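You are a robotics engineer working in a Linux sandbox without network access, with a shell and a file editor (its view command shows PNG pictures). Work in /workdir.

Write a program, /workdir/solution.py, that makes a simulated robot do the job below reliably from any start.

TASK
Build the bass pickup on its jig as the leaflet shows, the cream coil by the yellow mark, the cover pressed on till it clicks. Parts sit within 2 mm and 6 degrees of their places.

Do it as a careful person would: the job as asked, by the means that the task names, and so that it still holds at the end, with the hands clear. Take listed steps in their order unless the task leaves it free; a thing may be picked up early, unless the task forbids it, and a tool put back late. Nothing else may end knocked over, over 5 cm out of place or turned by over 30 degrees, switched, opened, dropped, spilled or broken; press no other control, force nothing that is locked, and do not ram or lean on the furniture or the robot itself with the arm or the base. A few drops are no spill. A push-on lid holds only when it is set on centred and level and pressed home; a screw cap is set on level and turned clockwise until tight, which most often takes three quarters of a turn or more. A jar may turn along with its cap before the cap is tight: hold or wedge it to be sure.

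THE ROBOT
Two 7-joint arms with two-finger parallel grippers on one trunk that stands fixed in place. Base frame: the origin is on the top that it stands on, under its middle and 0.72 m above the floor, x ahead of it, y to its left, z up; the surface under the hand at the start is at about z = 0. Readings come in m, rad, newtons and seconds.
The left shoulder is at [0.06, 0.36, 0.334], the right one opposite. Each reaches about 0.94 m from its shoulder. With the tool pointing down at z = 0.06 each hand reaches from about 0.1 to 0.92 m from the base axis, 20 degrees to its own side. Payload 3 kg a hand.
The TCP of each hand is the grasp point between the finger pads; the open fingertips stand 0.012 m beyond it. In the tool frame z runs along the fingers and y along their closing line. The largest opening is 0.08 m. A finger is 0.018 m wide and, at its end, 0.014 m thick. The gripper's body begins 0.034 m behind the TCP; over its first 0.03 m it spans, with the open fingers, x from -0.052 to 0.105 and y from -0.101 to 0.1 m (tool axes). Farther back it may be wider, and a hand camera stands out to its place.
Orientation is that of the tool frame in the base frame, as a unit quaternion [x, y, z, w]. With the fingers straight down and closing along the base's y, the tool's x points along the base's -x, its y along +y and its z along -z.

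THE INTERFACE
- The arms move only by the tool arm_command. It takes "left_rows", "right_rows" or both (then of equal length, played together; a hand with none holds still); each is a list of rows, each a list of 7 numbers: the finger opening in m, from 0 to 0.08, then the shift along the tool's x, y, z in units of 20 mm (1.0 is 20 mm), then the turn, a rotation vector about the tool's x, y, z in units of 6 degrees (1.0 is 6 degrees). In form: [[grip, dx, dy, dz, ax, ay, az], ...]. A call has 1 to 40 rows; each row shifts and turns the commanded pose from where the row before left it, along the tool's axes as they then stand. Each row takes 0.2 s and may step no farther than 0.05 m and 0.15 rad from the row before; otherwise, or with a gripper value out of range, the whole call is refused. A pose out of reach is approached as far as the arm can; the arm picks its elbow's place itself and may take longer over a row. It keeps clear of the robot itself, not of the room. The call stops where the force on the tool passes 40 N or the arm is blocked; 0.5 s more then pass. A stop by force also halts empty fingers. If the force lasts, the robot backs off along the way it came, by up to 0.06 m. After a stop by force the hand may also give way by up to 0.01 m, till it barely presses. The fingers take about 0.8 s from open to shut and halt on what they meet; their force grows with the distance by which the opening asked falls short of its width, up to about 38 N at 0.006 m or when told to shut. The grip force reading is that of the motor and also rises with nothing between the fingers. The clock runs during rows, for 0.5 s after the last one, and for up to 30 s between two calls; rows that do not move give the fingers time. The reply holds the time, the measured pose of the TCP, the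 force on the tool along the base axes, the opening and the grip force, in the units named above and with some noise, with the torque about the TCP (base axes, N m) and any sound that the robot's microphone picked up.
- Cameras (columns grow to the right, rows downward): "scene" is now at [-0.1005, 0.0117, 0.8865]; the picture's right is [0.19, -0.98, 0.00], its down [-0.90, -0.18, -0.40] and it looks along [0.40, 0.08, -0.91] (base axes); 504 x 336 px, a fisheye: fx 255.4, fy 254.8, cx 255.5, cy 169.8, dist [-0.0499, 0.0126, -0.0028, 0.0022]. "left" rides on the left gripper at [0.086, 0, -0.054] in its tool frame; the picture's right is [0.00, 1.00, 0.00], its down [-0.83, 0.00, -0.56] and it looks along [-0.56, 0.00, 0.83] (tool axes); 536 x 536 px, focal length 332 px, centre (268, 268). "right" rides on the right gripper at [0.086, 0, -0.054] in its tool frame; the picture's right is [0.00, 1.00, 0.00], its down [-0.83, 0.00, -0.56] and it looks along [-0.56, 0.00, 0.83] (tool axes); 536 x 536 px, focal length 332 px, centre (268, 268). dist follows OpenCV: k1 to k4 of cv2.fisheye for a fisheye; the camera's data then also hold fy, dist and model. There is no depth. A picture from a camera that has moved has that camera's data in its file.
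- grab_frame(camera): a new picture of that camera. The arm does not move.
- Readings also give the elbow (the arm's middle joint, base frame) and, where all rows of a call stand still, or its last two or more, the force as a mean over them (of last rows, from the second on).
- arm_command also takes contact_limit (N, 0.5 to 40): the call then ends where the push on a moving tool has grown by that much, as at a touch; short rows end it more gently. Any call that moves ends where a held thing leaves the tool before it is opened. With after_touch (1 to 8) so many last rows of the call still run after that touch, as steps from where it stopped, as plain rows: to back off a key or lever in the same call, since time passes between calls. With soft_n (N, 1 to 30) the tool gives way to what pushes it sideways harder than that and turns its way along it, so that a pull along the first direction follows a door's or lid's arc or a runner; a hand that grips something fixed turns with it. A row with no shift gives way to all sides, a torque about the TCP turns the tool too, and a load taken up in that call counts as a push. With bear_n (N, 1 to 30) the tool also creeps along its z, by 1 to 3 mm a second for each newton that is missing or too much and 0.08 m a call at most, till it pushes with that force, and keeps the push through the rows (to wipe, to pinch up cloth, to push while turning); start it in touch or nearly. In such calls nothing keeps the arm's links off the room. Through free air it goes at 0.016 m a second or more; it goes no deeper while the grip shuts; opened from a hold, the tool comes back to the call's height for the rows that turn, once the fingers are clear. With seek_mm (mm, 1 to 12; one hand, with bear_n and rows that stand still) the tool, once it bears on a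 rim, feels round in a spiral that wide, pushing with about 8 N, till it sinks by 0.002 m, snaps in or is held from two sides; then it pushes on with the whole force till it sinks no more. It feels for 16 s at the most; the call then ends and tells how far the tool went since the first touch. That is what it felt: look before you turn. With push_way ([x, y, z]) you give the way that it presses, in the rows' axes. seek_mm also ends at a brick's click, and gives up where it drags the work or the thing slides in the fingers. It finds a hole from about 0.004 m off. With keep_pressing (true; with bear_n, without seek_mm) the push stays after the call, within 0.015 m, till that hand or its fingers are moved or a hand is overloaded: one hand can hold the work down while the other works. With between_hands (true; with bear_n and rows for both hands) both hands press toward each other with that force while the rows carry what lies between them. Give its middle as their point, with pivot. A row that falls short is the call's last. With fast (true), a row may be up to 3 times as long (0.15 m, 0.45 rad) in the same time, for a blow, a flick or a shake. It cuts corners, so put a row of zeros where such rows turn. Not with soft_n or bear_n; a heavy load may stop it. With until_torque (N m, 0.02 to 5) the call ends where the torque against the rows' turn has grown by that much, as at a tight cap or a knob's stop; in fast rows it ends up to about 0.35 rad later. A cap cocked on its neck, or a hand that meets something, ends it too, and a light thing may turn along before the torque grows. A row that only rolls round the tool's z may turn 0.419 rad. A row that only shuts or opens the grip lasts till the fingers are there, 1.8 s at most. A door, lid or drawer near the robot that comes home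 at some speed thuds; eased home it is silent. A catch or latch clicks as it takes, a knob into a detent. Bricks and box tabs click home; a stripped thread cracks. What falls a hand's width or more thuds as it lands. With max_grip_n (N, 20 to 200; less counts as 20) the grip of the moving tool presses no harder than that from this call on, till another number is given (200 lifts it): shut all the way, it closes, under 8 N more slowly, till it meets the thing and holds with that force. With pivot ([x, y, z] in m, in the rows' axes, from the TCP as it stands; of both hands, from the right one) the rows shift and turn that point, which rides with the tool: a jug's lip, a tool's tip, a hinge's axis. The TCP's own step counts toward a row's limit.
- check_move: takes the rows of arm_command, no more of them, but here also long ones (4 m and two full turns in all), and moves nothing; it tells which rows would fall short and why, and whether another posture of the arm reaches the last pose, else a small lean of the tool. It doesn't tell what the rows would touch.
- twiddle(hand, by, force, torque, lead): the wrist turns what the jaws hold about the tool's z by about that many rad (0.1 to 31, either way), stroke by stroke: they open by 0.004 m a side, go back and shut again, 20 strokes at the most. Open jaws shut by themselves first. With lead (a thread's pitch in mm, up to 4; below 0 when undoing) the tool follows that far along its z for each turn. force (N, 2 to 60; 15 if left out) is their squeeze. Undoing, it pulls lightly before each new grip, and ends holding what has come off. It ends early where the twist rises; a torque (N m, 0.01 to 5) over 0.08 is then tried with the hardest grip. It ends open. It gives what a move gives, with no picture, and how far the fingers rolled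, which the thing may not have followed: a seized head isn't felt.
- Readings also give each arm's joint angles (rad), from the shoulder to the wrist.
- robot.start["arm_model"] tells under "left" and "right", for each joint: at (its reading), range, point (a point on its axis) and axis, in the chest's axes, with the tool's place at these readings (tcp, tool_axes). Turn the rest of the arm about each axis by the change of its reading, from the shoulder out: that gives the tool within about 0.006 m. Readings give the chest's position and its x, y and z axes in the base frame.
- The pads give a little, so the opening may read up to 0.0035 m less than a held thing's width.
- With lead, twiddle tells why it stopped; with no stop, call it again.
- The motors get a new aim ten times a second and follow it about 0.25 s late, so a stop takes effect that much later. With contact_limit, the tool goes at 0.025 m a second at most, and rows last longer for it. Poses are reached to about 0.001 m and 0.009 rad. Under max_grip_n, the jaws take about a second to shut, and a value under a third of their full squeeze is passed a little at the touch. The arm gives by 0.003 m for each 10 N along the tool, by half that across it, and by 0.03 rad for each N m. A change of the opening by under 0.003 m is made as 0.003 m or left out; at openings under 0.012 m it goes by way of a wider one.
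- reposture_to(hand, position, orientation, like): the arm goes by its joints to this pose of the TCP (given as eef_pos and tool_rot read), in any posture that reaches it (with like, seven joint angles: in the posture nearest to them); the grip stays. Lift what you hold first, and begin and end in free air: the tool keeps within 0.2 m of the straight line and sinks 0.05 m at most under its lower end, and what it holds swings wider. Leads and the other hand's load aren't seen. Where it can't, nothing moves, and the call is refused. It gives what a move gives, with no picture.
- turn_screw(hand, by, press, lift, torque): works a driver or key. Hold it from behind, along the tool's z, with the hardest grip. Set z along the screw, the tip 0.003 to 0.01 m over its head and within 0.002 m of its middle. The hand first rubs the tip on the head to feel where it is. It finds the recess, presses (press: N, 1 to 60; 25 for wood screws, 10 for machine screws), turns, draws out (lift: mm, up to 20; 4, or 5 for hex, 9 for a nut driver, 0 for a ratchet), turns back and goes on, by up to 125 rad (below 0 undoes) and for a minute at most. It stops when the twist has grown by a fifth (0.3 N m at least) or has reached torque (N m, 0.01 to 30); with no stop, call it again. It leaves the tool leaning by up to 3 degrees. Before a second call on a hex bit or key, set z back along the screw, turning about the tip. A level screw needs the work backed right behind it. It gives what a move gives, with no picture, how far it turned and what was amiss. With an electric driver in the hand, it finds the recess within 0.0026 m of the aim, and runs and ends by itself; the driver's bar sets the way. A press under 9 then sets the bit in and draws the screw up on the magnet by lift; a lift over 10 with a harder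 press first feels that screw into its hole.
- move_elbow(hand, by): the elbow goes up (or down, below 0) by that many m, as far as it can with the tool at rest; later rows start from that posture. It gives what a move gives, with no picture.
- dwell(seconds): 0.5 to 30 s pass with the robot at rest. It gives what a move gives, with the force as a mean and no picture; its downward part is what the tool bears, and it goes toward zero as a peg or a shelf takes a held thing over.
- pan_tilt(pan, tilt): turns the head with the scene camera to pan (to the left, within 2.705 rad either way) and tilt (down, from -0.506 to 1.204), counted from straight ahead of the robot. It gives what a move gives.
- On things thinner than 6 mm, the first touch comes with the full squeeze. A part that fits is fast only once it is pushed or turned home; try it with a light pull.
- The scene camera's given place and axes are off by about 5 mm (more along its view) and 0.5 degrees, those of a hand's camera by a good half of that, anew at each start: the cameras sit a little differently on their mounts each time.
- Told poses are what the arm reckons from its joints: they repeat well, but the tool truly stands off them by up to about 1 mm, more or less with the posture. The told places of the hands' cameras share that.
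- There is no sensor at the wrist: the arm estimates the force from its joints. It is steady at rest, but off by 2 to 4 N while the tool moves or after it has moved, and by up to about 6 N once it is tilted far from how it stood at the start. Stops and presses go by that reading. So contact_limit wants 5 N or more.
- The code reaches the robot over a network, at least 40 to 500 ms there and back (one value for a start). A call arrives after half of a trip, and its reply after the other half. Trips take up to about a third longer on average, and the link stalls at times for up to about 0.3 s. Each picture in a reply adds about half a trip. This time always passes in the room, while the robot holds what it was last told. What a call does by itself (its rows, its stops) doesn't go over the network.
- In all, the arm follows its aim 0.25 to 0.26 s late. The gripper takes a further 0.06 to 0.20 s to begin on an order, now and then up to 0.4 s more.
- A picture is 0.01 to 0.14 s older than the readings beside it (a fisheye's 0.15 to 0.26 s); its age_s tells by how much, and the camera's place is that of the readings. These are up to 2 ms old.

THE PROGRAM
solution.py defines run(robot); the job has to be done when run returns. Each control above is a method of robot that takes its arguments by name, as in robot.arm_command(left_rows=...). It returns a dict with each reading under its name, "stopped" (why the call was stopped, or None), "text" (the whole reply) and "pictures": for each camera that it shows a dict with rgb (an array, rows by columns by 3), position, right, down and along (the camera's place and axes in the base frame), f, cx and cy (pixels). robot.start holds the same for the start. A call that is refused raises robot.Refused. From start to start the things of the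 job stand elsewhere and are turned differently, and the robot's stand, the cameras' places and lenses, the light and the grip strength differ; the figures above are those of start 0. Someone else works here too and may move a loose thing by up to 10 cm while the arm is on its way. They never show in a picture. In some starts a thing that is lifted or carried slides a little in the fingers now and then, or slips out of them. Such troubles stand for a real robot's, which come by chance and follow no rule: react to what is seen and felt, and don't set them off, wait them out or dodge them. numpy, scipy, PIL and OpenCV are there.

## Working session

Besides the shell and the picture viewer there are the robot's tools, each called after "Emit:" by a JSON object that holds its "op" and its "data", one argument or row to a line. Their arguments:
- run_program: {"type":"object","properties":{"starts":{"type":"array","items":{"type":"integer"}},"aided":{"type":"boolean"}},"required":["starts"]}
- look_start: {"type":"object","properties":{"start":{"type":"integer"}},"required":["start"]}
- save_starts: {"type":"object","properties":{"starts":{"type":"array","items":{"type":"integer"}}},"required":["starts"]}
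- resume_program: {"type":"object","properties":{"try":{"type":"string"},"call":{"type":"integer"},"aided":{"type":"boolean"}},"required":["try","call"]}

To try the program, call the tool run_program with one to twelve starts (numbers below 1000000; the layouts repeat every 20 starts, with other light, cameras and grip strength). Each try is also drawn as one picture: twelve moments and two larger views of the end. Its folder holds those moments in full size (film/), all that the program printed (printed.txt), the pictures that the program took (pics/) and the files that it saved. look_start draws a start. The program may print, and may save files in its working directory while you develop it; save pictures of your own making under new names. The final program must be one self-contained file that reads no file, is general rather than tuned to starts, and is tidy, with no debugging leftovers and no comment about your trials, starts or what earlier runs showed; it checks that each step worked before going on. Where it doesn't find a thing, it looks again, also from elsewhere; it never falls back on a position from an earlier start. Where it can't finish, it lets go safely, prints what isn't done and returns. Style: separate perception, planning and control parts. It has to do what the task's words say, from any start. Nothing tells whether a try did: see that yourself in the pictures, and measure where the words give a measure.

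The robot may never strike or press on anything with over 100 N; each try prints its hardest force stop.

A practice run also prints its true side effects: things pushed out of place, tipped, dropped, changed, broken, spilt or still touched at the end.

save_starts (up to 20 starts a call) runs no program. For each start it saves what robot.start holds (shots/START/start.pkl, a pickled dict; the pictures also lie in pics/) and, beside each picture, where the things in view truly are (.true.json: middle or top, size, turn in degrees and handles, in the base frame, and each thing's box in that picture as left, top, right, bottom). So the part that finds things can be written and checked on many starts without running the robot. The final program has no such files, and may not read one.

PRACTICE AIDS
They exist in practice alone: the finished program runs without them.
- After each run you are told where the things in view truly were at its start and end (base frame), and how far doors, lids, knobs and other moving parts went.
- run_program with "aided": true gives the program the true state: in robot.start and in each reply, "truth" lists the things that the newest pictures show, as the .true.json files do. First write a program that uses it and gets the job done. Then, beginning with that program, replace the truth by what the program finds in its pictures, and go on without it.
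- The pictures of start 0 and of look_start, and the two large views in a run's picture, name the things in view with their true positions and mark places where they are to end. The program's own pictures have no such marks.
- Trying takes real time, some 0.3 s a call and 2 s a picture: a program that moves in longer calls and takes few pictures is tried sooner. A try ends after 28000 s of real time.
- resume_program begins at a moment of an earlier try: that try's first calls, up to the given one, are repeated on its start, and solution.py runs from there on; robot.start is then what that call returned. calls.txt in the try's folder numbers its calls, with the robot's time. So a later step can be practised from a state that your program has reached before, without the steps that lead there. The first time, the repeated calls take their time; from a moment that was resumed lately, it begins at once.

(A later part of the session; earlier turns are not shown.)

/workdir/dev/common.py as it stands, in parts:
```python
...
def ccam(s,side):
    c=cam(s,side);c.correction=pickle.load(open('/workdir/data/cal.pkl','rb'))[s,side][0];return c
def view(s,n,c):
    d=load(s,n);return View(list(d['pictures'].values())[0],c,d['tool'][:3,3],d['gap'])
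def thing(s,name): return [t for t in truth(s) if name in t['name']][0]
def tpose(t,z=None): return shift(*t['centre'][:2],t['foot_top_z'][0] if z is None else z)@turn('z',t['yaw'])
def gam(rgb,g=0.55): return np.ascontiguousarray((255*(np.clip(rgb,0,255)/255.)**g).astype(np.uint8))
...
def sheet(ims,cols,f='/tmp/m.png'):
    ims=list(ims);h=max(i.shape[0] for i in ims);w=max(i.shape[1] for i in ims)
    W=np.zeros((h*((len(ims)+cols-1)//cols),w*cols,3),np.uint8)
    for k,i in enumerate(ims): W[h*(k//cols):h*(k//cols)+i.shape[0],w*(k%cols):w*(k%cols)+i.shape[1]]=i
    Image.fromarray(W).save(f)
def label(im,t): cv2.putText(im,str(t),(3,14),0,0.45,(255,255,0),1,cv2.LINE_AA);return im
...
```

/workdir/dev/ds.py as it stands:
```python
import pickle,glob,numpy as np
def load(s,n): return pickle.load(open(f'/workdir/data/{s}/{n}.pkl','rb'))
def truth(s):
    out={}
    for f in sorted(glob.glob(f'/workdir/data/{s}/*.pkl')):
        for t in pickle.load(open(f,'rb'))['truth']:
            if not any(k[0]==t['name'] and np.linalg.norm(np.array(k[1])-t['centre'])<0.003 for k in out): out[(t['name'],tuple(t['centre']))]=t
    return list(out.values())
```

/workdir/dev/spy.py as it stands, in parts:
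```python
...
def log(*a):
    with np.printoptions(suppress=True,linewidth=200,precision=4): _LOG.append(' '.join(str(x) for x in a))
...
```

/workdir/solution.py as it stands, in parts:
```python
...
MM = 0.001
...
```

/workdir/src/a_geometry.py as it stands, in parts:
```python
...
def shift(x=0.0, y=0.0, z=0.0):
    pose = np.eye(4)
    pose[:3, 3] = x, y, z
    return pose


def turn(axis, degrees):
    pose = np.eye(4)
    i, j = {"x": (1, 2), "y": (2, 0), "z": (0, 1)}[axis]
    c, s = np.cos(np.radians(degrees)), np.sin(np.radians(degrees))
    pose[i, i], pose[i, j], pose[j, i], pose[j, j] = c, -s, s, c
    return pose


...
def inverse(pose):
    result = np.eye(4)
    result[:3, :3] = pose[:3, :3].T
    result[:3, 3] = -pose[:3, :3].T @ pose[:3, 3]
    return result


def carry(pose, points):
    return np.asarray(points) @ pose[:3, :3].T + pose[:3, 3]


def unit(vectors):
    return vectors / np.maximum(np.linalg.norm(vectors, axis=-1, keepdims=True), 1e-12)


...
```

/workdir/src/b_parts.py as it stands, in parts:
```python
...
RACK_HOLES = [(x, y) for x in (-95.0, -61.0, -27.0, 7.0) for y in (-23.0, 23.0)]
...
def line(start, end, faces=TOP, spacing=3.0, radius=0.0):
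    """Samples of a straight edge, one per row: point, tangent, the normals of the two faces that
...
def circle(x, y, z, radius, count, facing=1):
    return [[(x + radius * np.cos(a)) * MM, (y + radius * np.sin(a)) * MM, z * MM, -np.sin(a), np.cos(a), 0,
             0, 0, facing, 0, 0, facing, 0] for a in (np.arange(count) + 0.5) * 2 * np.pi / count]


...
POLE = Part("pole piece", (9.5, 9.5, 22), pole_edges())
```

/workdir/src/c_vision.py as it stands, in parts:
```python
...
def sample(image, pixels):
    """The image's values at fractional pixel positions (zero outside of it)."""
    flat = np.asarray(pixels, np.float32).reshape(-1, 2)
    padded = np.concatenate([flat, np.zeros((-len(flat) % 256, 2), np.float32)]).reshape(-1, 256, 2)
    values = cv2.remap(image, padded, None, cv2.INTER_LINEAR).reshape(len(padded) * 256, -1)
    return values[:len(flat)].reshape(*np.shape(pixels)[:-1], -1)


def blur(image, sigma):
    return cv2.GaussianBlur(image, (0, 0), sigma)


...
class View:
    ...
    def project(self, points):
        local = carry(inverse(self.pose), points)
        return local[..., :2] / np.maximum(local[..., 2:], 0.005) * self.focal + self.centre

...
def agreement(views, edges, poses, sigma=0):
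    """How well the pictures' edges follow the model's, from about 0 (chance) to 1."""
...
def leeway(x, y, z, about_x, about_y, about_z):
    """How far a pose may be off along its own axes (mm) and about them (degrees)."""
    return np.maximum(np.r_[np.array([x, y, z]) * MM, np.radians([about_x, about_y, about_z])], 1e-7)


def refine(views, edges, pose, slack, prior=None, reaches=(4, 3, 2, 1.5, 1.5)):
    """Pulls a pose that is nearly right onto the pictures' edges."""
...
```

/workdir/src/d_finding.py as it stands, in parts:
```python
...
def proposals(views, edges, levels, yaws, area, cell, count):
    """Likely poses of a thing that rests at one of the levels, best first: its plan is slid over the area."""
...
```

```bash
cd /workdir/dev && cat > t9.py <<'E'
from common import *
DISC=np.array(circle(0,0,22,4.5,24));SIDE=np.array([r for k in(-1,1) for r in line((-10,k*4.9,5),(10,k*4.9,5),spacing=1.5)+line((k*11,-3.5,5),(k*11,3.5,5),spacing=0.7)])
def pp(t): return shift(*t['centre'])@(turn('z',t['yaw']+90)@turn('y',90) if t['tilt']>45 else np.eye(4))
out=[];ims=[]
for s in range(20):
    J=np.array(thing(s,'jig')['centre'][:2])
    V=[view(s,n,ccam(s,'left')) for n in sys.argv[1].split(',')]
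    aL=np.array([J+[-.22,-.44],J+[.16,-.05]])
    T=[t for t in truth(s) if 'pole piece' in t['name']]
    t0=time.time()
    C=[p@shift(z=.011) for p in proposals(V,DISC,[0,.008,.016],[0],aL,MM,30)]
    C+=[p@shift(z=.00475)@turn('y',90) for p in proposals(V,SIDE,[0,.008,.016],range(0,180,12),aL,MM,20)]
    cov=tpose(thing(s,'cover'));R=[]
    for i,c in enumerate(C):
        l=carry(inverse(cov),c[:3,3])
        if abs(l[0])<.048 and abs(l[1])<.027: continue
        st=c[2,2]>.5
        q=refine(V,POLE.edges,c,leeway(2,2,1,0,0,0) if st else leeway(1,2,2,10,2,0),reaches=(2,1.5,1.5))
        R.append((agreement(V,POLE.edges,q),q,st,i))
    good=[]
    for t in T:
        m=[r for r in R if np.linalg.norm(r[1][:3,3]-t['centre'])<0.004 and r[2]==(t['tilt']<45)]
        good.append(('L' if t['tilt']>45 else '')+(f'{m[0][0]:.2f}/{m[0][3]}' if m else 'MISS'))
    bad=sorted([r for r in R if min(np.linalg.norm(r[1][:2,3]-t['centre'][:2]) for t in T)>0.012],key=lambda r:-r[0])[:3]
    near=sorted([r for r in R if min(np.linalg.norm(r[1][:2,3]-t['centre'][:2]) for t in T)<0.012 and min(np.linalg.norm(r[1][:3,3]-t['centre'])+(r[2]!=(t['tilt']<45)) for t in T)>0.004],key=lambda r:-r[0])[:1]
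    print(s,len(T),' '.join(good),'| bad',' '.join(f"{'S' if r[2] else 'L'}{r[0]:.2f}" for r in bad),'| near',' '.join(f"{'S' if r[2] else 'L'}{r[0]:.2f}" for r in near),round(time.time()-t0,1))
E
python t9.py p0,p1,p2,p3,p4,p5; python t9.py p0,p3,p4,p5
```

```text
0 8 0.51/2 0.35/12 0.46/4 L0.29/30 0.54/5 0.38/7 0.57/1 0.47/10 | bad L0.36 L0.35 L0.34 | near L0.30 0.8
1 8 L0.23/30 0.40/22 0.40/11 0.24/24 0.54/3 0.41/14 0.56/0 0.51/2 | bad S0.35 S0.35 S0.34 | near L0.24 0.7
2 8 0.35/18 0.40/8 0.34/15 0.44/9 0.58/0 0.46/6 L0.42/30 0.52/7 | bad S0.40 S0.35 S0.35 | near  0.8
3 8 0.42/22 0.36/11 0.39/12 0.54/10 0.58/8 0.47/9 0.43/15 0.51/13 | bad S0.38 S0.36 L0.36 | near L0.28 0.8
4 8 0.53/11 0.39/14 0.37/12 0.40/15 0.60/9 0.58/7 0.53/8 0.40/13 | bad L0.33 L0.33 L0.31 | near L0.30 0.8
5 8 0.39/13 0.33/11 0.34/15 0.43/1 L0.40/30 0.57/3 0.44/4 0.52/0 | bad L0.35 L0.33 S0.33 | near L0.23 0.7
6 8 0.39/11 0.39/16 0.33/15 0.40/9 0.57/5 0.60/1 0.59/0 0.57/2 | bad L0.35 L0.33 S0.33 | near L0.29 0.8
7 8 LMISS 0.46/11 0.43/13 0.42/8 0.54/5 0.64/6 0.62/1 0.65/0 | bad S0.37 S0.37 S0.34 | near L0.23 0.8
8 8 0.31/11 0.24/17 0.36/14 0.33/12 0.57/2 0.44/8 0.52/0 0.48/1 | bad L0.34 L0.32 L0.31 | near L0.22 0.8
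9 8 0.40/13 L0.38/30 0.41/9 0.39/7 0.62/0 0.54/3 0.42/4 0.48/12 | bad L0.33 L0.30 L0.29 | near L0.25 0.7
10 8 0.38/15 0.40/14 0.34/13 0.39/12 0.54/6 0.54/11 0.65/0 0.46/9 | bad L0.36 L0.36 L0.32 | near L0.32 0.8
11 8 MISS 0.39/15 0.47/8 0.50/11 0.52/10 0.35/25 0.60/6 0.44/13 | bad S0.38 L0.37 L0.37 | near L0.27 0.7
12 8 0.49/17 0.49/15 0.47/8 0.49/9 0.65/3 0.60/5 0.54/4 0.46/6 | bad S0.44 S0.39 S0.38 | near L0.27 0.7
13 8 0.36/13 0.37/27 0.61/8 0.45/10 0.56/11 0.60/22 0.59/9 0.49/12 | bad S0.40 S0.40 S0.40 | near L0.28 0.8
14 8 L0.35/32 0.41/15 0.34/7 0.41/10 L0.45/33 0.54/0 L0.44/30 0.51/2 | bad S0.31 S0.31 L0.31 | near L0.34 0.8
15 8 0.29/22 0.34/23 0.31/24 0.35/13 0.53/7 0.39/9 0.47/8 0.61/5 | bad S0.35 S0.34 S0.33 | near L0.23 0.7
16 8 0.47/12 0.52/13 L0.39/30 0.47/11 0.63/8 0.62/10 0.55/7 0.37/23 | bad L0.39 S0.38 L0.37 | near L0.27 0.7
17 8 0.47/10 0.37/8 0.46/6 0.63/3 0.55/7 0.47/4 L0.50/30 L0.46/35 | bad L0.35 L0.34 L0.34 | near  0.7
18 8 0.50/10 0.39/23 0.43/13 0.30/25 0.64/9 0.60/12 0.50/11 0.61/8 | bad S0.46 S0.45 S0.42 | near S0.36 0.7
19 8 0.32/19 0.34/16 0.41/7 0.34/15 0.60/3 0.39/10 0.56/0 0.51/2 | bad L0.33 L0.33 L0.32 | near L0.26 0.7
0 8 0.51/6 0.35/13 0.46/9 L0.48/30 0.58/7 0.33/11 0.57/5 0.50/10 | bad L0.34 L0.34 L0.32 | near L0.35 0.5
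1 8 L0.27/30 0.38/16 0.39/8 0.26/14 0.56/0 0.44/7 0.48/1 0.50/2 | bad S0.31 L0.30 S0.28 | near L0.29 0.5
2 8 0.35/20 0.35/18 0.32/19 0.41/17 0.60/1 0.42/8 L0.43/30 0.52/6 | bad S0.37 S0.35 S0.35 | near L0.28 0.5
3 8 0.44/15 0.40/11 0.35/12 0.60/6 0.62/7 0.44/13 0.44/10 0.51/14 | bad L0.36 L0.33 L0.32 | near L0.29 0.5
4 8 0.53/11 0.39/13 0.44/10 0.43/14 0.60/12 0.58/7 0.54/8 0.36/15 | bad L0.35 L0.33 L0.31 | near L0.27 0.5
5 8 0.39/9 0.32/11 0.36/13 0.45/2 L0.40/30 0.58/1 0.37/7 0.52/0 | bad S0.35 L0.33 L0.33 | near L0.23 0.5
6 8 0.33/13 0.39/18 0.33/11 0.39/10 0.57/7 0.55/5 0.58/0 0.58/3 | bad L0.35 L0.32 L0.32 | near L0.30 0.5
7 8 LMISS 0.51/12 0.49/11 0.38/9 0.53/5 0.61/7 0.60/3 0.62/4 | bad S0.35 S0.34 L0.34 | near L0.27 0.5
8 8 0.35/12 0.26/15 0.32/16 0.34/13 0.57/1 0.46/10 0.48/3 0.49/0 | bad L0.33 L0.31 L0.29 | near L0.25 0.5
9 8 0.48/9 L0.42/30 0.49/6 0.43/4 0.62/1 0.58/0 0.41/8 0.54/7 | bad L0.33 L0.33 L0.33 | near L0.28 0.5
10 8 0.38/15 0.31/14 0.32/13 0.39/12 0.53/9 0.54/10 0.60/3 0.43/11 | bad L0.36 L0.35 L0.32 | near L0.29 0.5
11 8 0.39/21 0.30/13 0.48/5 0.50/9 0.47/6 0.35/12 0.57/3 0.40/11 | bad L0.35 L0.34 L0.32 | near L0.26 0.5
12 8 0.49/13 0.50/14 0.44/8 0.49/9 0.62/3 0.57/7 0.46/6 0.48/5 | bad L0.35 S0.35 L0.35 | near L0.28 0.6
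13 8 0.36/13 0.40/15 0.65/4 0.48/10 0.60/11 0.60/14 0.60/8 0.49/12 | bad L0.37 L0.35 L0.32 | near L0.26 0.5
14 8 L0.38/32 0.44/16 0.35/20 0.40/17 L0.45/33 0.53/0 L0.39/30 0.56/1 | bad S0.35 S0.33 S0.32 | near L0.35 0.5
15 8 0.28/22 0.29/14 0.28/13 0.33/11 0.50/7 0.34/10 0.49/9 0.61/0 | bad L0.34 L0.31 L0.30 | near L0.25 0.5
16 8 0.42/12 0.48/11 L0.45/30 0.42/13 0.59/7 0.60/9 0.54/4 0.35/14 | bad L0.35 L0.34 L0.32 | near L0.24 0.5
17 8 0.47/10 0.47/11 0.41/7 0.65/0 0.55/4 0.44/5 L0.51/30 L0.46/35 | bad L0.37 L0.35 L0.32 | near L0.28 0.5
18 8 0.50/6 0.38/15 0.39/14 0.36/12 0.59/9 0.58/10 0.43/13 0.54/11 | bad L0.35 L0.34 S0.34 | near S0.29 0.5
19 8 0.35/20 0.29/28 0.45/6 0.38/14 0.60/4 0.44/11 0.65/0 0.51/3 | bad S0.35 L0.34 L0.33 | near L0.28 0.6
```

```bash
cd /workdir/dev && cat > t10.py <<'E'
from common import *
ims=[]
for s in (1,7,8,15,19,11,14):
    V=[view(s,n,ccam(s,'left')) for n in 'p0,p1,p2,p3,p4,p5'.split(',')]
    for t in [t for t in truth(s) if 'silver' in t['name']]:
        c=np.array(t['centre'])+[0,0,0.011*(t['tilt']<45)]
        g=np.arange(-22,22,1/3)*MM
        X=np.stack([*np.meshgrid(g,g),np.zeros((len(g),len(g)))],-1)+c
        for v in V: ims.append(label(gam(sample(v.rgb,v.project(X)),.7),s))
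sheet(ims[:144],12)
E
python t10.py
```

```text
(no output)
```

View /tmp/m.png

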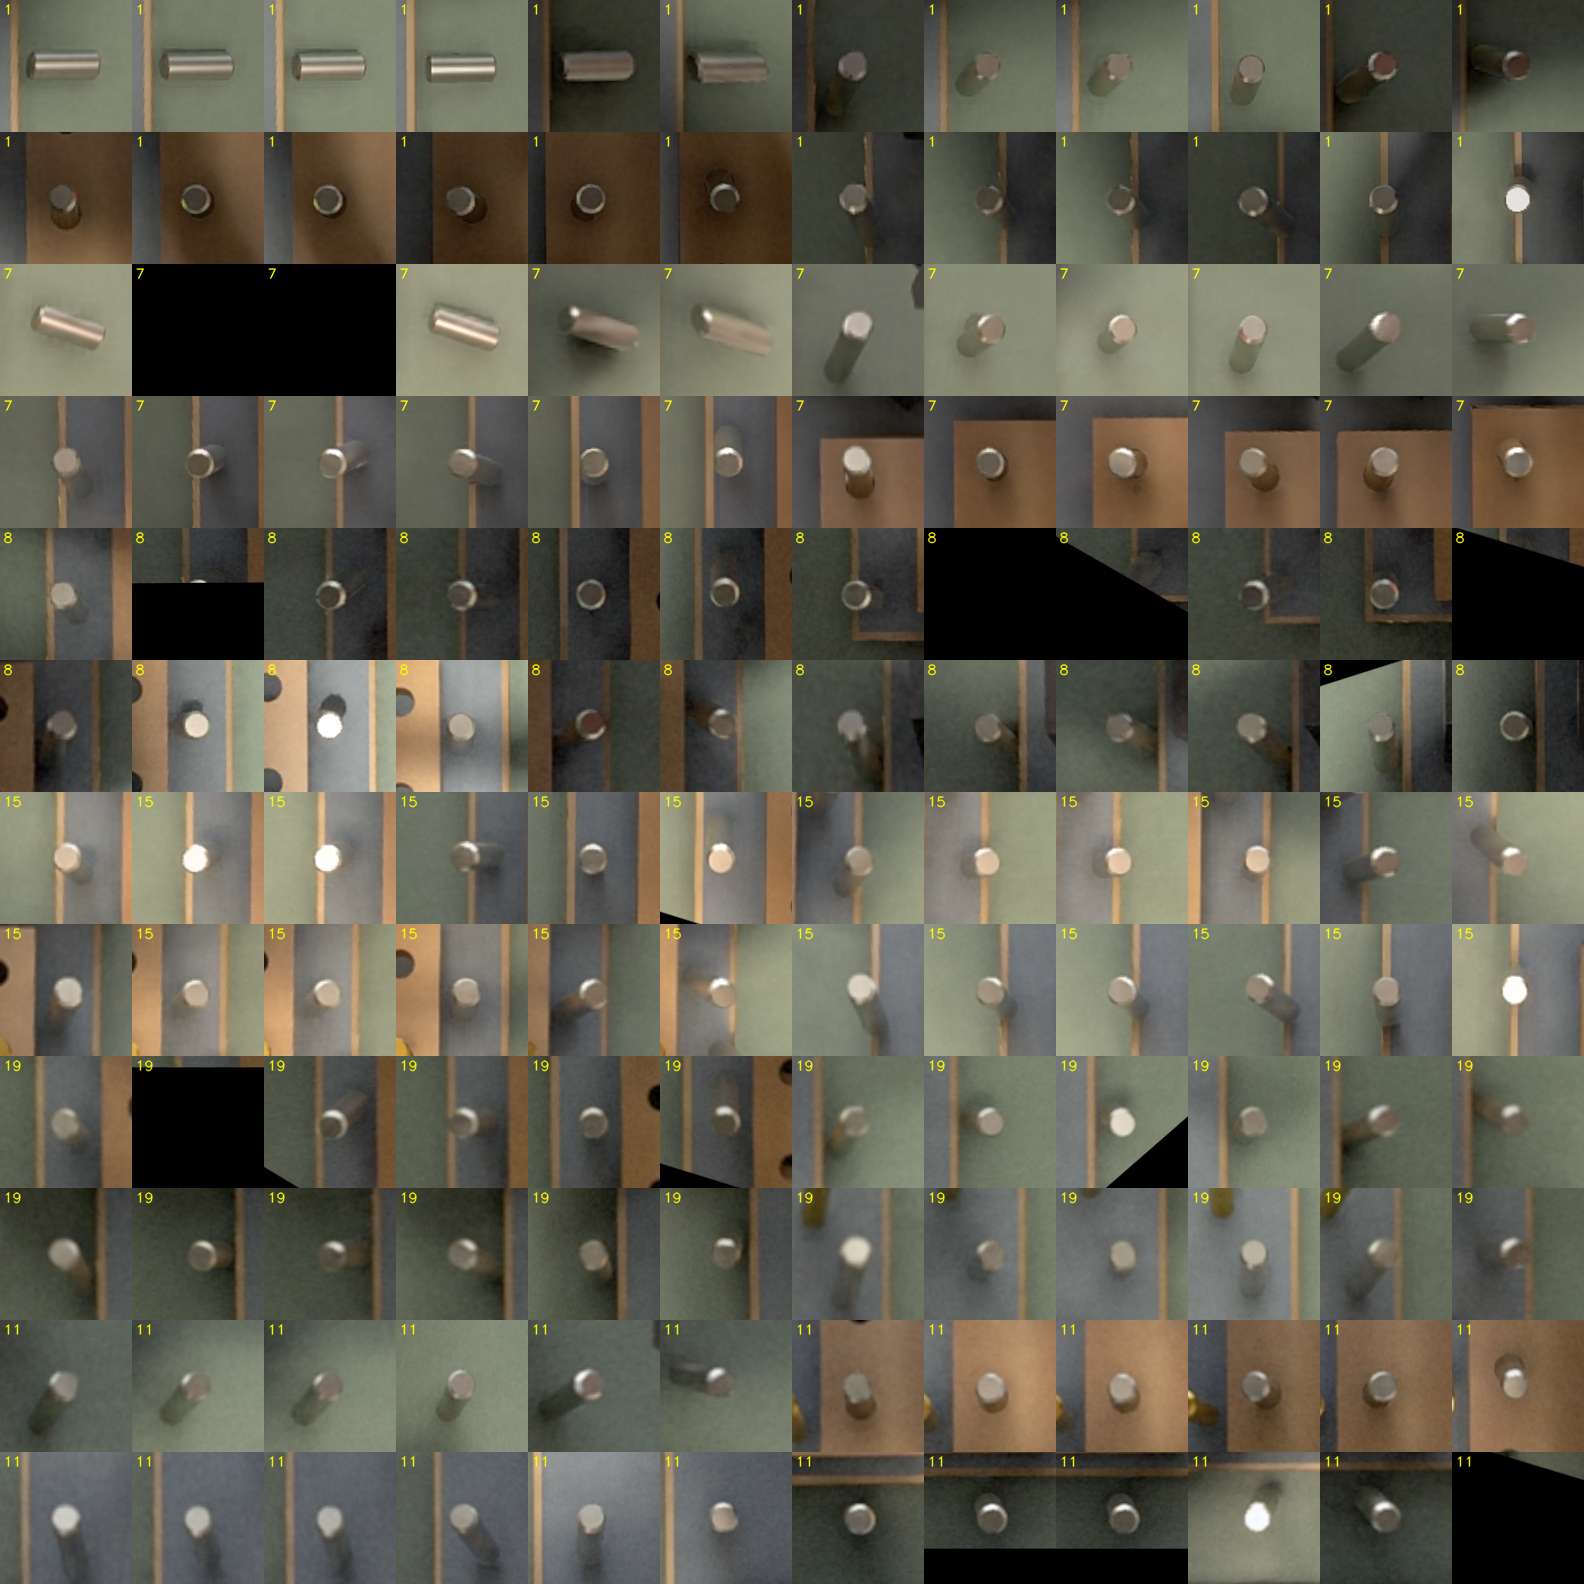

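```bash
cd /workdir/dev && cat > t11.py <<'E'
from common import *
K=float(sys.argv[2]) if len(sys.argv)>2 else 2
def tint(v):
    l=np.log(blur(v.rgb,0.8)+10);r,g,b=cv2.split(l)
    return np.dstack([l.mean(-1),K*1.5*(r-g),K*((r+g)/2-b)])
def lay(view,image,corner,shape,height,cell):
    to_camera = (inverse(view.pose) @ shift(*corner, height))[:3, [0, 1, 3]] * [cell, cell, 1]
    lens = np.array([[view.focal, 0, view.centre[0]], [0, view.focal, view.centre[1]], [0, 0, 1]])
    laid = cv2.warpPerspective(np.dstack([image, view.free * view.steep]), lens @ to_camera, shape[::-1], flags=cv2.INTER_LINEAR | cv2.WARP_INVERSE_MAP)
    return laid[...,:3],(cv2.erode(laid[..., 3], np.ones((5, 5), np.uint8)) > 0.99).astype(np.float32)
def focus(V,corner,shape,h):
    tot=0;cov=0
    for v in V:
        im,seen=lay(v,v.tint,corner,shape,h,MM);seen=seen[...,None]
        box=lambda a:cv2.blur(a,(25,25)).reshape(*shape,-1)
        d=(im-box(im*seen)/(box(seen)+1e-3))
        w=seen*np.clip(2*box(seen)-1,0.05,1)
        tot=tot+w*d/np.sqrt(1+(d*d).sum(-1,keepdims=True)/1.0);cov=cov+w
    return tot/(cov+0.3)
def contrast(im,inner,outer,drop):
    P=np.pad(im,((16,16),(16,16),(0,0)));H,W=im.shape[:2]
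    at=lambda p:P[16+p[1]:16+p[1]+H,16+p[0]:16+p[0]+W]
    D=np.stack([at(a)-at(b) for a,b in zip(np.round(inner).astype(int),np.round(outer).astype(int))])
    m=unit(D.mean(0));c=np.einsum('khwc,hwc->khw',D,m)
    return c,m
out=[];ims=[];G=[];B=[]
for s in range(20):
    J=np.array(thing(s,'jig')['centre'][:2])
    V=[view(s,n,ccam(s,'left')) for n in sys.argv[1].split(',')]
    for v in V: v.tint=tint(v)
    corner=J+[-.2,-.42];shape=(360,340)
    T=[t for t in truth(s) if 'pole piece' in t['name']]
    t0=time.time();R=[]
    a=np.arange(12)*np.pi/6;u=np.c_[np.cos(a),np.sin(a)]
    X=np.stack([*np.meshgrid(np.arange(shape[1]),np.arange(shape[0])),np.zeros(shape)],-1)*MM+[*corner,0]
    l=np.abs(carry(inverse(tpose(thing(s,'cover'))),X));mask=~((l[...,0]<.051)&(l[...,1]<.030))
    l=carry(inverse(tpose(thing(s,'pole board'))),X)*1000
    db=np.maximum(np.abs(l[...,0])-120,np.abs(l[...,1])-62.5);dr=np.maximum(np.abs(l[...,0]+43.5)-67.5,np.abs(l[...,1])-37)
    dh=np.min([np.hypot(l[...,0]-x,l[...,1]-y) for x,y in RACK_HOLES],0)
    mask&=np.hypot(X[...,0]-.06,X[...,1]+.36)>.11
    ok={0:db>1,.008:(db<3)&((dr>1)|(dh<3)),.016:dr<3}
    for lv in(0,.008,.016):
        c,m=contrast(blur(focus(V,corner,shape,lv+.022),0.6),3.3*u,6*u,3)
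        sc=np.sort(c,0)[:6].mean(0)*mask*ok[lv]
        for p in np.argwhere((sc==ndimage.maximum_filter(sc,7))&(sc>0.03)): R.append((sc[tuple(p)],X[tuple(p)]+[0,0,lv+.011],True,m[tuple(p)]))
        im=blur(focus(V,corner,shape,lv+.007),1.0);best=np.zeros(shape);bm=np.zeros((*shape,3))
        for yaw in range(0,180,15):
            Rz=turn('z',yaw)[:2,:2]
            inner=np.array([(x,y*1.2) for x in(-8,-3,3,8) for y in(-1,1)]+[(x*8,0) for x in(-1,1)])@Rz.T
            outer=np.array([(x,y*6) for x in(-8,-3,3,8) for y in(-1,1)]+[(x*14,0) for x in(-1,1)])@Rz.T
            c,m=contrast(im,inner,outer,0);sc=c.min(0)*mask*ok[lv];bm[sc>best]=m[sc>best];best=np.maximum(best,sc)
        for p in np.argwhere((best==ndimage.maximum_filter(best,9))&(best>0.03)): R.append((best[tuple(p)],X[tuple(p)]+[0,0,lv+.005],False,bm[tuple(p)]))
    R.sort(key=lambda r:-r[0]);good=[]
    for t in T:
        m=[r for r in R if np.linalg.norm(r[1]-t['centre'])<0.004 and r[2]==(t['tilt']<45)]
        good.append(('L' if t['tilt']>45 else '')+(f'{m[0][0]:.2f}' if m else 'MISS'));G.append(m[0][0] if m else 0)
    bad=[r for r in R if min(np.linalg.norm(r[1][:2]-t['centre'][:2]) for t in T)>0.014][:3];B.append(bad[0][0])
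    near=[r for r in R if min(np.linalg.norm(r[1][:2]-t['centre'][:2]) for t in T)<0.014 and min(np.linalg.norm(r[1]-t['centre'])+(r[2]!=(t['tilt']<45)) for t in T)>0.004 and not any(o[0]>r[0] and np.linalg.norm(o[1][:2]-r[1][:2])<.014 for o in R)][:2]
    print(s,' '.join(good),'| bad',' '.join(f"{'S' if r[2] else 'L'}{r[0]:.2f}" for r in bad),bad[0][3].round(1),'| near',' '.join(f"{'S' if r[2] else 'L'}{r[0]:.2f}" for r in near),round(time.time()-t0,1))
print(np.sort(G)[:8],np.sort(B)[-8:])
E
python t11.py p0,p1,p3,p4,p5
```

```text
0 0.58 0.25 0.33 L0.67 0.48 0.38 0.49 0.43 | bad L0.29 L0.27 L0.27 [0.1 0.7 0.7] | near  0.7
1 L0.40 0.35 0.62 0.31 0.51 0.41 0.37 0.46 | bad L0.28 L0.24 L0.23 [-1.  -0.1 -0. ] | near  0.7
2 0.20 0.27 0.26 0.28 0.49 0.34 L0.75 0.46 | bad S0.29 L0.27 L0.25 [-0.8 -0.4 -0.4] | near  0.7
3 0.26 0.46 0.49 0.47 0.51 0.39 0.33 0.53 | bad L0.29 L0.27 S0.26 [-0.4  0.6  0.7] | near L0.21 0.7
4 0.50 0.30 0.41 0.30 0.47 0.51 0.53 0.35 | bad L0.27 S0.27 L0.25 [0.2 0.8 0.6] | near  0.7
5 0.28 0.30 0.27 0.46 L0.59 0.46 0.36 0.52 | bad L0.29 L0.28 L0.28 [0.3 0.8 0.6] | near L0.38 0.7
6 0.35 0.31 0.42 0.50 0.48 0.52 0.52 0.61 | bad L0.27 L0.26 L0.25 [0.2 0.7 0.6] | near  0.7
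7 L0.37 0.30 0.23 0.61 0.53 0.58 0.60 0.56 | bad L0.31 S0.27 L0.25 [0.2 0.8 0.6] | near L0.28 0.7
8 0.35 0.20 0.35 0.35 0.45 0.39 0.53 0.56 | bad S0.27 L0.27 L0.25 [-0.6 -0.5 -0.6] | near L0.41 0.7
9 0.36 L0.55 0.37 0.38 0.48 0.47 0.34 0.46 | bad S0.27 L0.26 L0.25 [-0.9 -0.2 -0.3] | near  0.7
10 0.26 0.26 0.51 0.34 0.47 0.37 0.48 0.37 | bad L0.26 L0.25 L0.25 [0.2 0.7 0.7] | near  0.7
11 0.27 0.45 0.40 0.31 0.48 0.32 0.54 0.42 | bad S0.30 L0.26 L0.26 [-0.8 -0.3 -0.5] | near  0.7
12 0.34 0.34 0.57 0.36 0.50 0.46 0.39 0.33 | bad L0.29 L0.29 L0.28 [0.2 0.8 0.6] | near  0.7
13 0.42 0.27 0.52 0.34 0.52 0.44 0.42 0.31 | bad L0.33 L0.31 L0.30 [-1.  -0.1  0.2] | near  0.7
14 L0.36 0.31 0.31 0.36 L0.54 0.49 L0.70 0.41 | bad L0.27 S0.27 L0.25 [0.2 0.7 0.7] | near L0.18 0.7
15 0.26 0.28 0.27 0.25 0.41 0.32 0.42 0.43 | bad L0.29 L0.27 L0.23 [-0.3  0.6  0.7] | near  0.7
16 0.42 0.48 L0.67 0.40 0.51 0.53 0.51 0.30 | bad S0.31 L0.27 L0.26 [-0.7 -0.4 -0.6] | near L0.14 0.7
17 0.32 0.34 0.27 0.47 0.27 0.42 L0.73 L0.62 | bad L0.25 S0.25 L0.25 [0.1 0.7 0.7] | near  0.7
18 0.44 0.23 0.27 0.34 0.48 0.44 0.40 0.64 | bad L0.34 L0.27 L0.27 [0.1 0.7 0.7] | near  0.7
19 0.25 0.30 0.36 0.25 0.42 0.34 0.45 0.40 | bad L0.28 L0.28 L0.27 [0.1 0.7 0.7] | near L0.44 0.7
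[0.2  0.2  0.23 0.23 0.25 0.25 0.25 0.25] [0.29 0.29 0.29 0.3  0.31 0.31 0.33 0.34]
```

```bash
cd /workdir/dev && python - <<'E'
s=open('t11.py').read()
s=s.replace("    print(s,' '.join(good)","""    for r in bad+near[:1]:
        g=np.arange(-22,22,1/3)*MM
        Y=np.stack([*np.meshgrid(g,g),np.zeros((len(g),len(g)))],-1)+r[1]+[0,0,.011 if r[2] else .002]
        w=[sample(v.free*v.steep,v.project(Y)) for v in V]
        ims.append(label(gam(sum(sample(v.rgb,v.project(Y))*k for v,k in zip(V,w))/(sum(w)+1e-3),.7),f"{s}{'S' if r[2] else 'L'}{r[0]:.2f} z{r[1][2]*1000:.0f} n{sum(w)[66,66,0]:.0f}"))
    if 0: print(s,' '.join(good)""")+"sheet(ims,12)\n"
open('t12.py','w').write(s)
E
python t12.py p0,p1,p3,p4,p5
```

```text
[0.2  0.2  0.23 0.23 0.25 0.25 0.25 0.25] [0.29 0.29 0.29 0.3  0.31 0.31 0.33 0.34]
```

View /tmp/m.png

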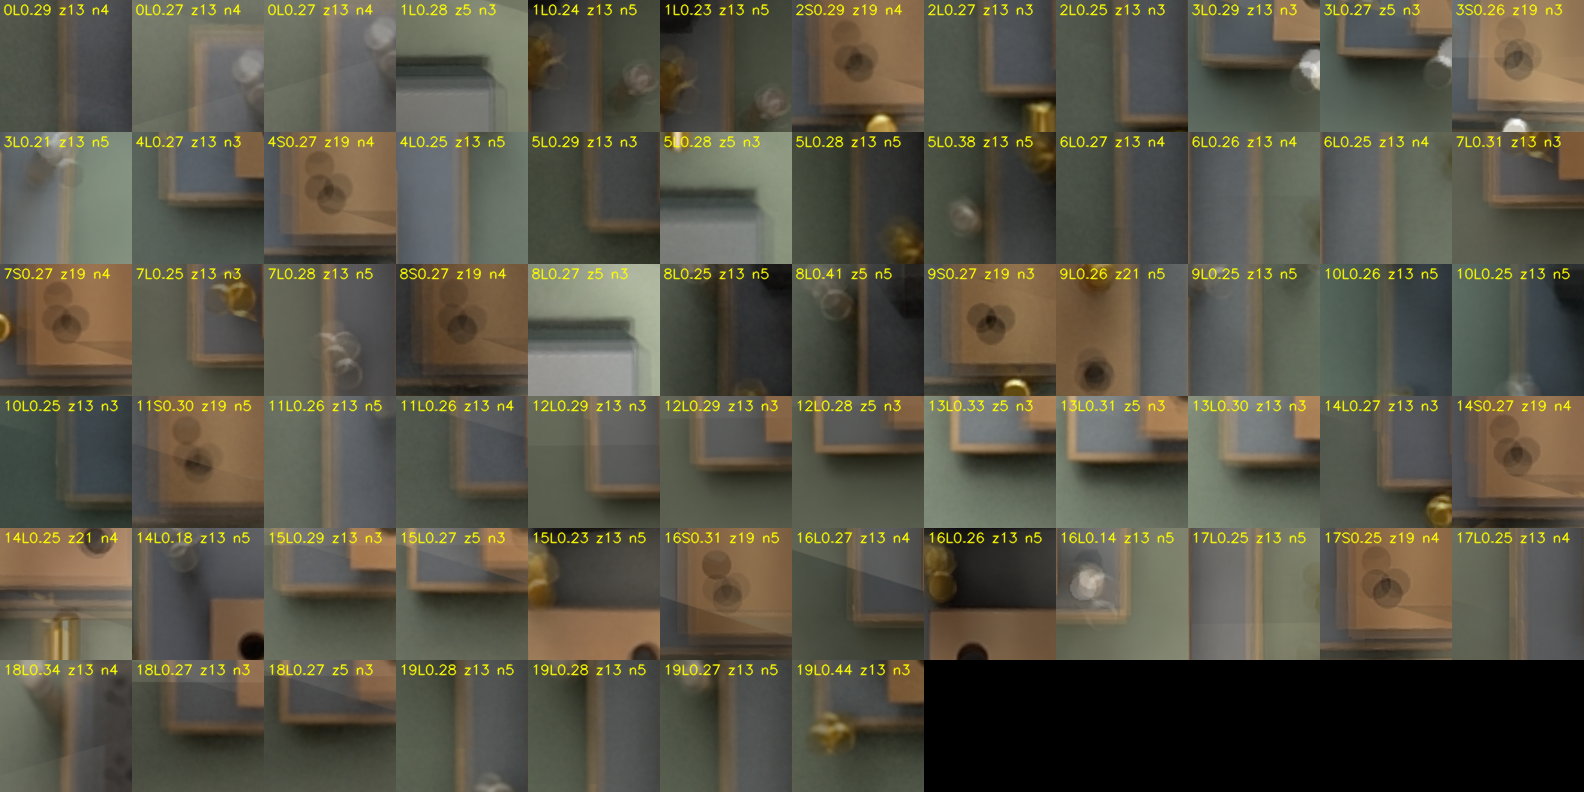

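```bash
cd /workdir/dev && cat > t11.py <<'E'
from common import *
K=float(sys.argv[2]) if len(sys.argv)>2 else 2
SP=float(sys.argv[3]) if len(sys.argv)>3 else .5
def tint(v):
    l=np.log(blur(v.rgb,0.8)+10);r,g,b=cv2.split(l)
    return np.dstack([l.mean(-1),K*1.5*(r-g),K*((r+g)/2-b)])
def lay(view,image,corner,shape,height,cell):
    to_camera = (inverse(view.pose) @ shift(*corner, height))[:3, [0, 1, 3]] * [cell, cell, 1]
    lens = np.array([[view.focal, 0, view.centre[0]], [0, view.focal, view.centre[1]], [0, 0, 1]])
    laid = cv2.warpPerspective(np.dstack([image, view.free * view.steep]), lens @ to_camera, shape[::-1], flags=cv2.INTER_LINEAR | cv2.WARP_INVERSE_MAP)
    return laid[...,:3],(cv2.erode(laid[..., 3], np.ones((5, 5), np.uint8)) > 0.99).astype(np.float32)
def focus(V,corner,shape,h):
    tot=0;cov=0
    for v in V:
        im,seen=lay(v,v.tint,corner,shape,h,MM);seen=seen[...,None]
        box=lambda a:cv2.blur(a,(25,25)).reshape(*shape,-1)
        w=seen*np.clip(2*box(seen)-1,0.02,1)
        tot=tot+w*im;cov=cov+w
    return tot/(cov+1e-3),np.clip(cov[...,0]/1.5,0,1)
def contrast(im,inner,outer,n):
    P=np.pad(np.moveaxis(im,2,0),((0,0),(17,17),(17,17)),mode='edge');H,W=im.shape[:2]
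    at=lambda ps:np.stack([P[:,17+p[1]:17+p[1]+H,17+p[0]:17+p[0]+W] for p in np.round(ps).astype(int)])
    I=at(inner);m=I.mean(0);O=at(outer)
    d=np.sqrt(((O-m)**2).sum(1));d=(d+np.roll(d,1,0)).min(0)/2 if n==0 else np.sort(d,0)[:n].mean(0)
    return d-SP*np.sqrt(((I-m)**2).sum(1).mean(0)),np.moveaxis(np.r_[m-O.mean(0),m],0,2)
out=[];ims=[];G=[];B=[];C=[]
for s in range(20):
    J=np.array(thing(s,'jig')['centre'][:2])
    V=[view(s,n,ccam(s,'left')) for n in sys.argv[1].split(',')]
    for v in V: v.tint=tint(v)
    corner=J+[-.2,-.42];shape=(345,340)
    T=[t for t in truth(s) if 'pole piece' in t['name']]
    t0=time.time();R=[]
    a=np.arange(16)*np.pi/8;u=np.c_[np.cos(a),np.sin(a)]
    X=np.stack([*np.meshgrid(np.arange(shape[1]),np.arange(shape[0])),np.zeros(shape)],-1)*MM+[*corner,0]
    l=np.abs(carry(inverse(tpose(thing(s,'cover'))),X));mask=~((l[...,0]<.051)&(l[...,1]<.030))
    l=carry(inverse(tpose(thing(s,'pole board'))),X)*1000
    db=np.maximum(np.abs(l[...,0])-120,np.abs(l[...,1])-62.5);dr=np.maximum(np.abs(l[...,0]+43.5)-67.5,np.abs(l[...,1])-37)
    dh=np.min([np.hypot(l[...,0]-x,l[...,1]-y) for x,y in RACK_HOLES],0)
    mask&=np.hypot(X[...,0]-.06,X[...,1]+.36)>.11
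    ok={-.006:dh<3,0:db>1,.008:(db<3)&((dr>1)|(dh<3)),.016:dr<3}
    for lv in(-.006,0,.008,.016):
        im,cv=focus(V,corner,shape,lv+.022)
        sc,m=contrast(blur(im,0.6),2.8*u[::2],6.2*u,4)
        sc=sc*mask*ok[lv]*cv
        for p in np.argwhere((sc==ndimage.maximum_filter(sc,7))&(sc>0.03)): R.append((sc[tuple(p)],X[tuple(p)]+[0,0,lv+.011],True,m[tuple(p)]))
        if lv<0: continue
        im,cv=focus(V,corner,shape,lv+.007);im=blur(im,1.0);best=np.zeros(shape);bm=np.zeros((*shape,6))
        for yaw in range(0,180,15):
            Rz=turn('z',yaw)[:2,:2]
            inner=np.array([(x,0) for x in(-8,-4,0,4,8)])@Rz.T
            outer=np.array([(x,y*6) for x in(-12,-8,-4,0,4,8,12) for y in(-1,1)]+[(x*14,y) for x in(-1,1) for y in(-3,0,3)])@Rz.T
            sc,m=contrast(im,inner,outer,2);sc=sc*mask*ok[lv]*cv;bm[sc>best]=m[sc>best];best=np.maximum(best,sc)
        for p in np.argwhere((best==ndimage.maximum_filter(best,9))&(best>0.03)): R.append((best[tuple(p)]*.7,X[tuple(p)]+[0,0,lv+.005],False,bm[tuple(p)]))
    R.sort(key=lambda r:-r[0]);good=[];A=[]
    for r in R:
        if not any(np.linalg.norm(o[1][:2]-r[1][:2])<.010 for o in A): A.append(r)
    R=[r for r in A if not(r[2] and r[1][2]<.008)]
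    for t in T:
        m=[r for r in R if np.linalg.norm(r[1]-t['centre'])<0.004 and r[2]==(t['tilt']<45)]
        good.append(('L' if t['tilt']>45 else '')+(f'{m[0][0]:.2f}' if m else 'MISS'));G.append(m[0][0] if m else 0)
        if m: C.append([t['name'][0]=='g',t['tilt']>45,*m[0][3]])
    bad=[r for r in R if min(np.linalg.norm(r[1]-t['centre'])+(r[2]!=(t['tilt']<45)) for t in T)>0.004][:3];B.append(bad[0][0])
    for r in bad:
        g=np.arange(-22,22,1/3)*MM
        Y=np.stack([*np.meshgrid(g,g),np.zeros((len(g),len(g)))],-1)+r[1]+[0,0,.011 if r[2] else .002]
        w=[sample(v.free*v.steep,v.project(Y)) for v in V]
        ims.append(label(gam(sum(sample(v.rgb,v.project(Y))*k for v,k in zip(V,w))/(sum(w)+1e-3),.7),f"{s}{'S' if r[2] else 'L'}{r[0]:.2f} z{r[1][2]*1000:.0f} n{sum(w)[66,66,0]:.0f}"))
    print(s,' '.join(good),'| bad',' '.join(f"{'S' if r[2] else 'L'}{r[0]:.2f}" for r in bad),round(time.time()-t0,1))
print(np.sort(G)[:8],np.sort(B)[-8:]);C=np.array(C)
for g in(0,1):
    for l in(0,1): c=C[(C[:,0]==g)&(C[:,1]==l)][:,2:];print(g,l,c.min(0),c.max(0))
sheet(ims,12)
E
python t11.py p0,p1,p3,p4,p5
```

```text
0 0.90 0.30 0.40 L0.64 1.10 0.75 1.09 1.03 | bad S0.25 L0.23 L0.23 1.1
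1 L0.38 0.51 0.73 0.42 1.29 0.67 0.91 1.08 | bad L0.29 S0.25 S0.24 1.1
2 0.24 0.30 0.24 0.37 1.29 MISS L1.33 0.74 | bad L0.31 L0.27 L0.26 1.1
3 0.29 0.49 0.67 1.30 1.32 MISS MISS 0.84 | bad L0.37 L0.31 S0.25 1.1
4 0.81 0.35 0.50 0.29 0.80 1.42 1.54 MISS | bad S0.29 L0.27 L0.26 1.1
5 0.35 0.41 0.38 0.64 L0.72 1.12 0.66 1.03 | bad L0.30 L0.28 L0.27 1.1
6 0.46 0.39 0.48 0.61 1.08 1.41 1.18 1.46 | bad L0.26 L0.24 L0.22 1.1
7 L0.32 0.33 0.18 0.82 0.91 1.14 1.50 1.27 | bad S0.29 L0.26 L0.25 1.1
8 0.35 0.23 0.39 0.46 1.03 0.77 1.28 1.39 | bad S0.31 L0.27 S0.27 1.2
9 0.44 L0.56 0.52 0.50 1.14 1.29 MISS 0.76 | bad S0.28 L0.27 L0.26 1.0
10 0.31 0.33 0.64 0.39 1.07 0.69 1.19 0.68 | bad L0.26 S0.24 L0.24 1.1
11 0.35 0.53 0.54 0.78 1.28 0.70 1.19 0.46 | bad S0.27 S0.25 L0.23 1.1
12 0.39 0.41 0.75 0.45 1.39 0.62 0.74 MISS | bad S0.25 S0.24 L0.23 1.0
13 0.57 0.33 1.10 0.40 1.29 0.74 0.92 MISS | bad L0.33 S0.33 L0.26 1.0
14 L0.34 0.44 0.39 0.43 L0.86 1.44 L1.06 0.81 | bad L0.33 L0.30 L0.27 1.0
15 0.29 0.34 0.32 0.33 0.62 MISS 0.68 0.70 | bad L0.26 L0.24 L0.24 1.1
16 0.47 0.51 L0.65 0.49 1.09 1.19 1.16 MISS | bad S0.27 L0.25 L0.24 1.0
17 0.40 0.41 0.34 1.16 0.48 0.77 L1.04 L0.52 | bad L0.31 L0.31 L0.26 1.0
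18 0.69 MISS 0.37 0.47 1.08 1.10 0.73 1.30 | bad S0.26 S0.25 S0.24 1.1
19 MISS 0.35 0.49 0.29 0.91 0.67 1.04 0.88 | bad L0.30 L0.27 L0.25 1.0
[0. 0. 0. 0. 0. 0. 0. 0.] [0.3  0.3  0.31 0.31 0.31 0.33 0.33 0.37]
0 0 [ 0.   -0.58 -0.64  3.79 -0.16  0.12] [1.49 0.53 0.29 5.34 0.48 0.57]
0 1 [ 0.34  0.09 -0.26  4.61  0.07  0.21] [1.11 0.45 0.07 5.19 0.46 0.59]
1 0 [-0.35 -0.25  0.24  3.62  0.35  1.24] [0.86 0.94 1.75 5.08 1.16 2.57]
1 1 [0.54 0.52 0.85 4.15 0.58 1.42] [0.76 0.84 1.86 4.79 0.95 2.53]
```

View /tmp/m.png

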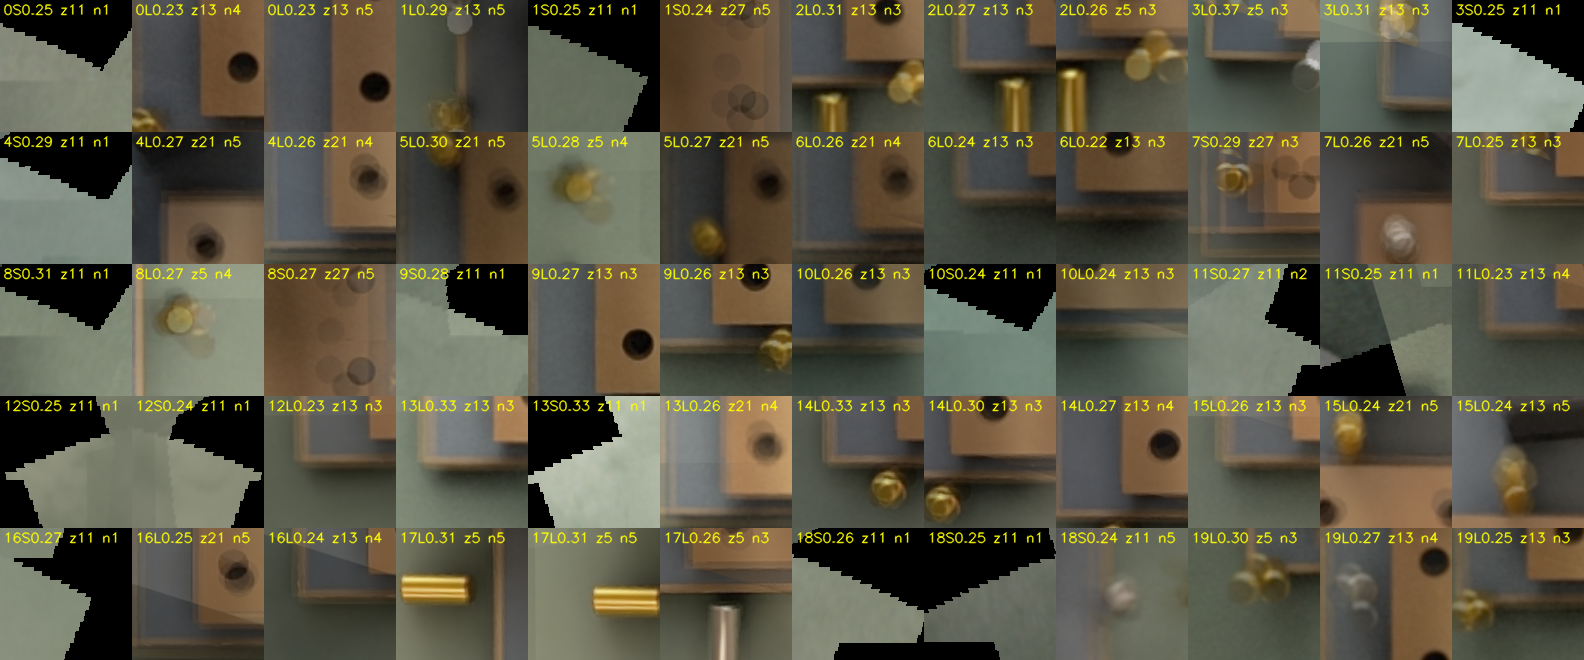

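```bash
cd /workdir/dev && cat > t13.py <<'E'
from common import *
def tint(rgb):
    l=np.log(rgb+10);r,g,b=np.moveaxis(l,-1,0)
    return np.stack([l.mean(-1),3*(r-g),r+g-2*b],-1)
D={k:[] for k in('silver','gold','table','wood','felt','jig')}
for s in range(20):
    c=ccam(s,'left');J=tpose(thing(s,'jig'));PB=tpose(thing(s,'pole board'))
    def col(V,pts):
        o=[]
        for v in V:
            px=v.project(pts);ok=sample(v.free*v.steep,px)[:,0]>.9
            if ok.any(): o.append(np.median(tint(sample(blur(v.rgb,1),px)[ok]),0))
        return np.mean(o,0)
    ref=col([view(s,f'jl{i}',c) for i in range(4)],carry(J,np.array([(x,y,20) for x in range(-60,61,20) for y in(-25,0,30)])*MM));D['jig'].append(ref)
    V=[view(s,n,c) for n in 'p0,p1,p3,p4,p5'.split(',')]
    tab=col(V,carry(PB,np.array([(x,y,0) for x in range(-100,101,20) for y in(-100,100)])*MM))
    both=lambda x:np.r_[x-ref,x-tab]
    D['table'].append(both(tab))
    D['wood'].append(both(col(V,carry(PB,np.array([(x,0,16) for x in range(-100,11,20)])*MM))))
    D['felt'].append(both(col(V,carry(PB,np.array([(x,y,8) for x in range(-100,11,20) for y in(-50,50)])*MM))))
    for t in truth(s):
        if 'pole piece' in t['name']: D[t['name'].split()[0]].append(both(col(V,np.array(t['centre'])+[0,0,.011 if t['tilt']<45 else .003]+np.array([(x,y,0) for x in(-2,0,2) for y in(-2,0,2)])*MM)))
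for k,v in D.items(): print(k,np.mean(v,0),np.std(v,0),np.min(v,0),np.max(v,0))
E
python t13.py
```

```text
silver [0.7  0.38 0.48 0.19 0.5  0.09] [0.25 0.08 0.08 0.25 0.09 0.08] [ 0.18  0.18  0.21 -0.48  0.29 -0.19] [1.55 0.58 0.7  0.91 0.77 0.23]
gold [ 0.19  1.06  2.45 -0.32  1.18  2.06] [0.29 0.13 0.28 0.24 0.13 0.27] [-0.39  0.51  1.35 -0.83  0.62  0.93] [0.97 1.27 2.87 0.34 1.47 2.46]
table [ 0.51 -0.12  0.39  0.    0.    0.  ] [0.15 0.04 0.04 0.   0.   0.  ] [ 0.28 -0.2   0.3   0.    0.    0.  ] [ 0.83 -0.05  0.46  0.    0.    0.  ]
wood [ 0.26  1.15  1.33 -0.26  1.27  0.94] [0.09 0.03 0.04 0.1  0.03 0.04] [ 0.13  1.1   1.19 -0.47  1.22  0.88] [ 0.46  1.2   1.38 -0.03  1.32  1.01]
felt [ 0.28  0.01  0.04 -0.23  0.13 -0.35] [0.13 0.03 0.04 0.11 0.02 0.03] [ 0.11 -0.05 -0.03 -0.52  0.08 -0.4 ] [ 0.65  0.07  0.12 -0.02  0.18 -0.31]
jig [ 3.94 -0.11 -0.09] [0.26 0.12 0.1 ] [ 3.35 -0.46 -0.29] [4.52 0.06 0.08]
```

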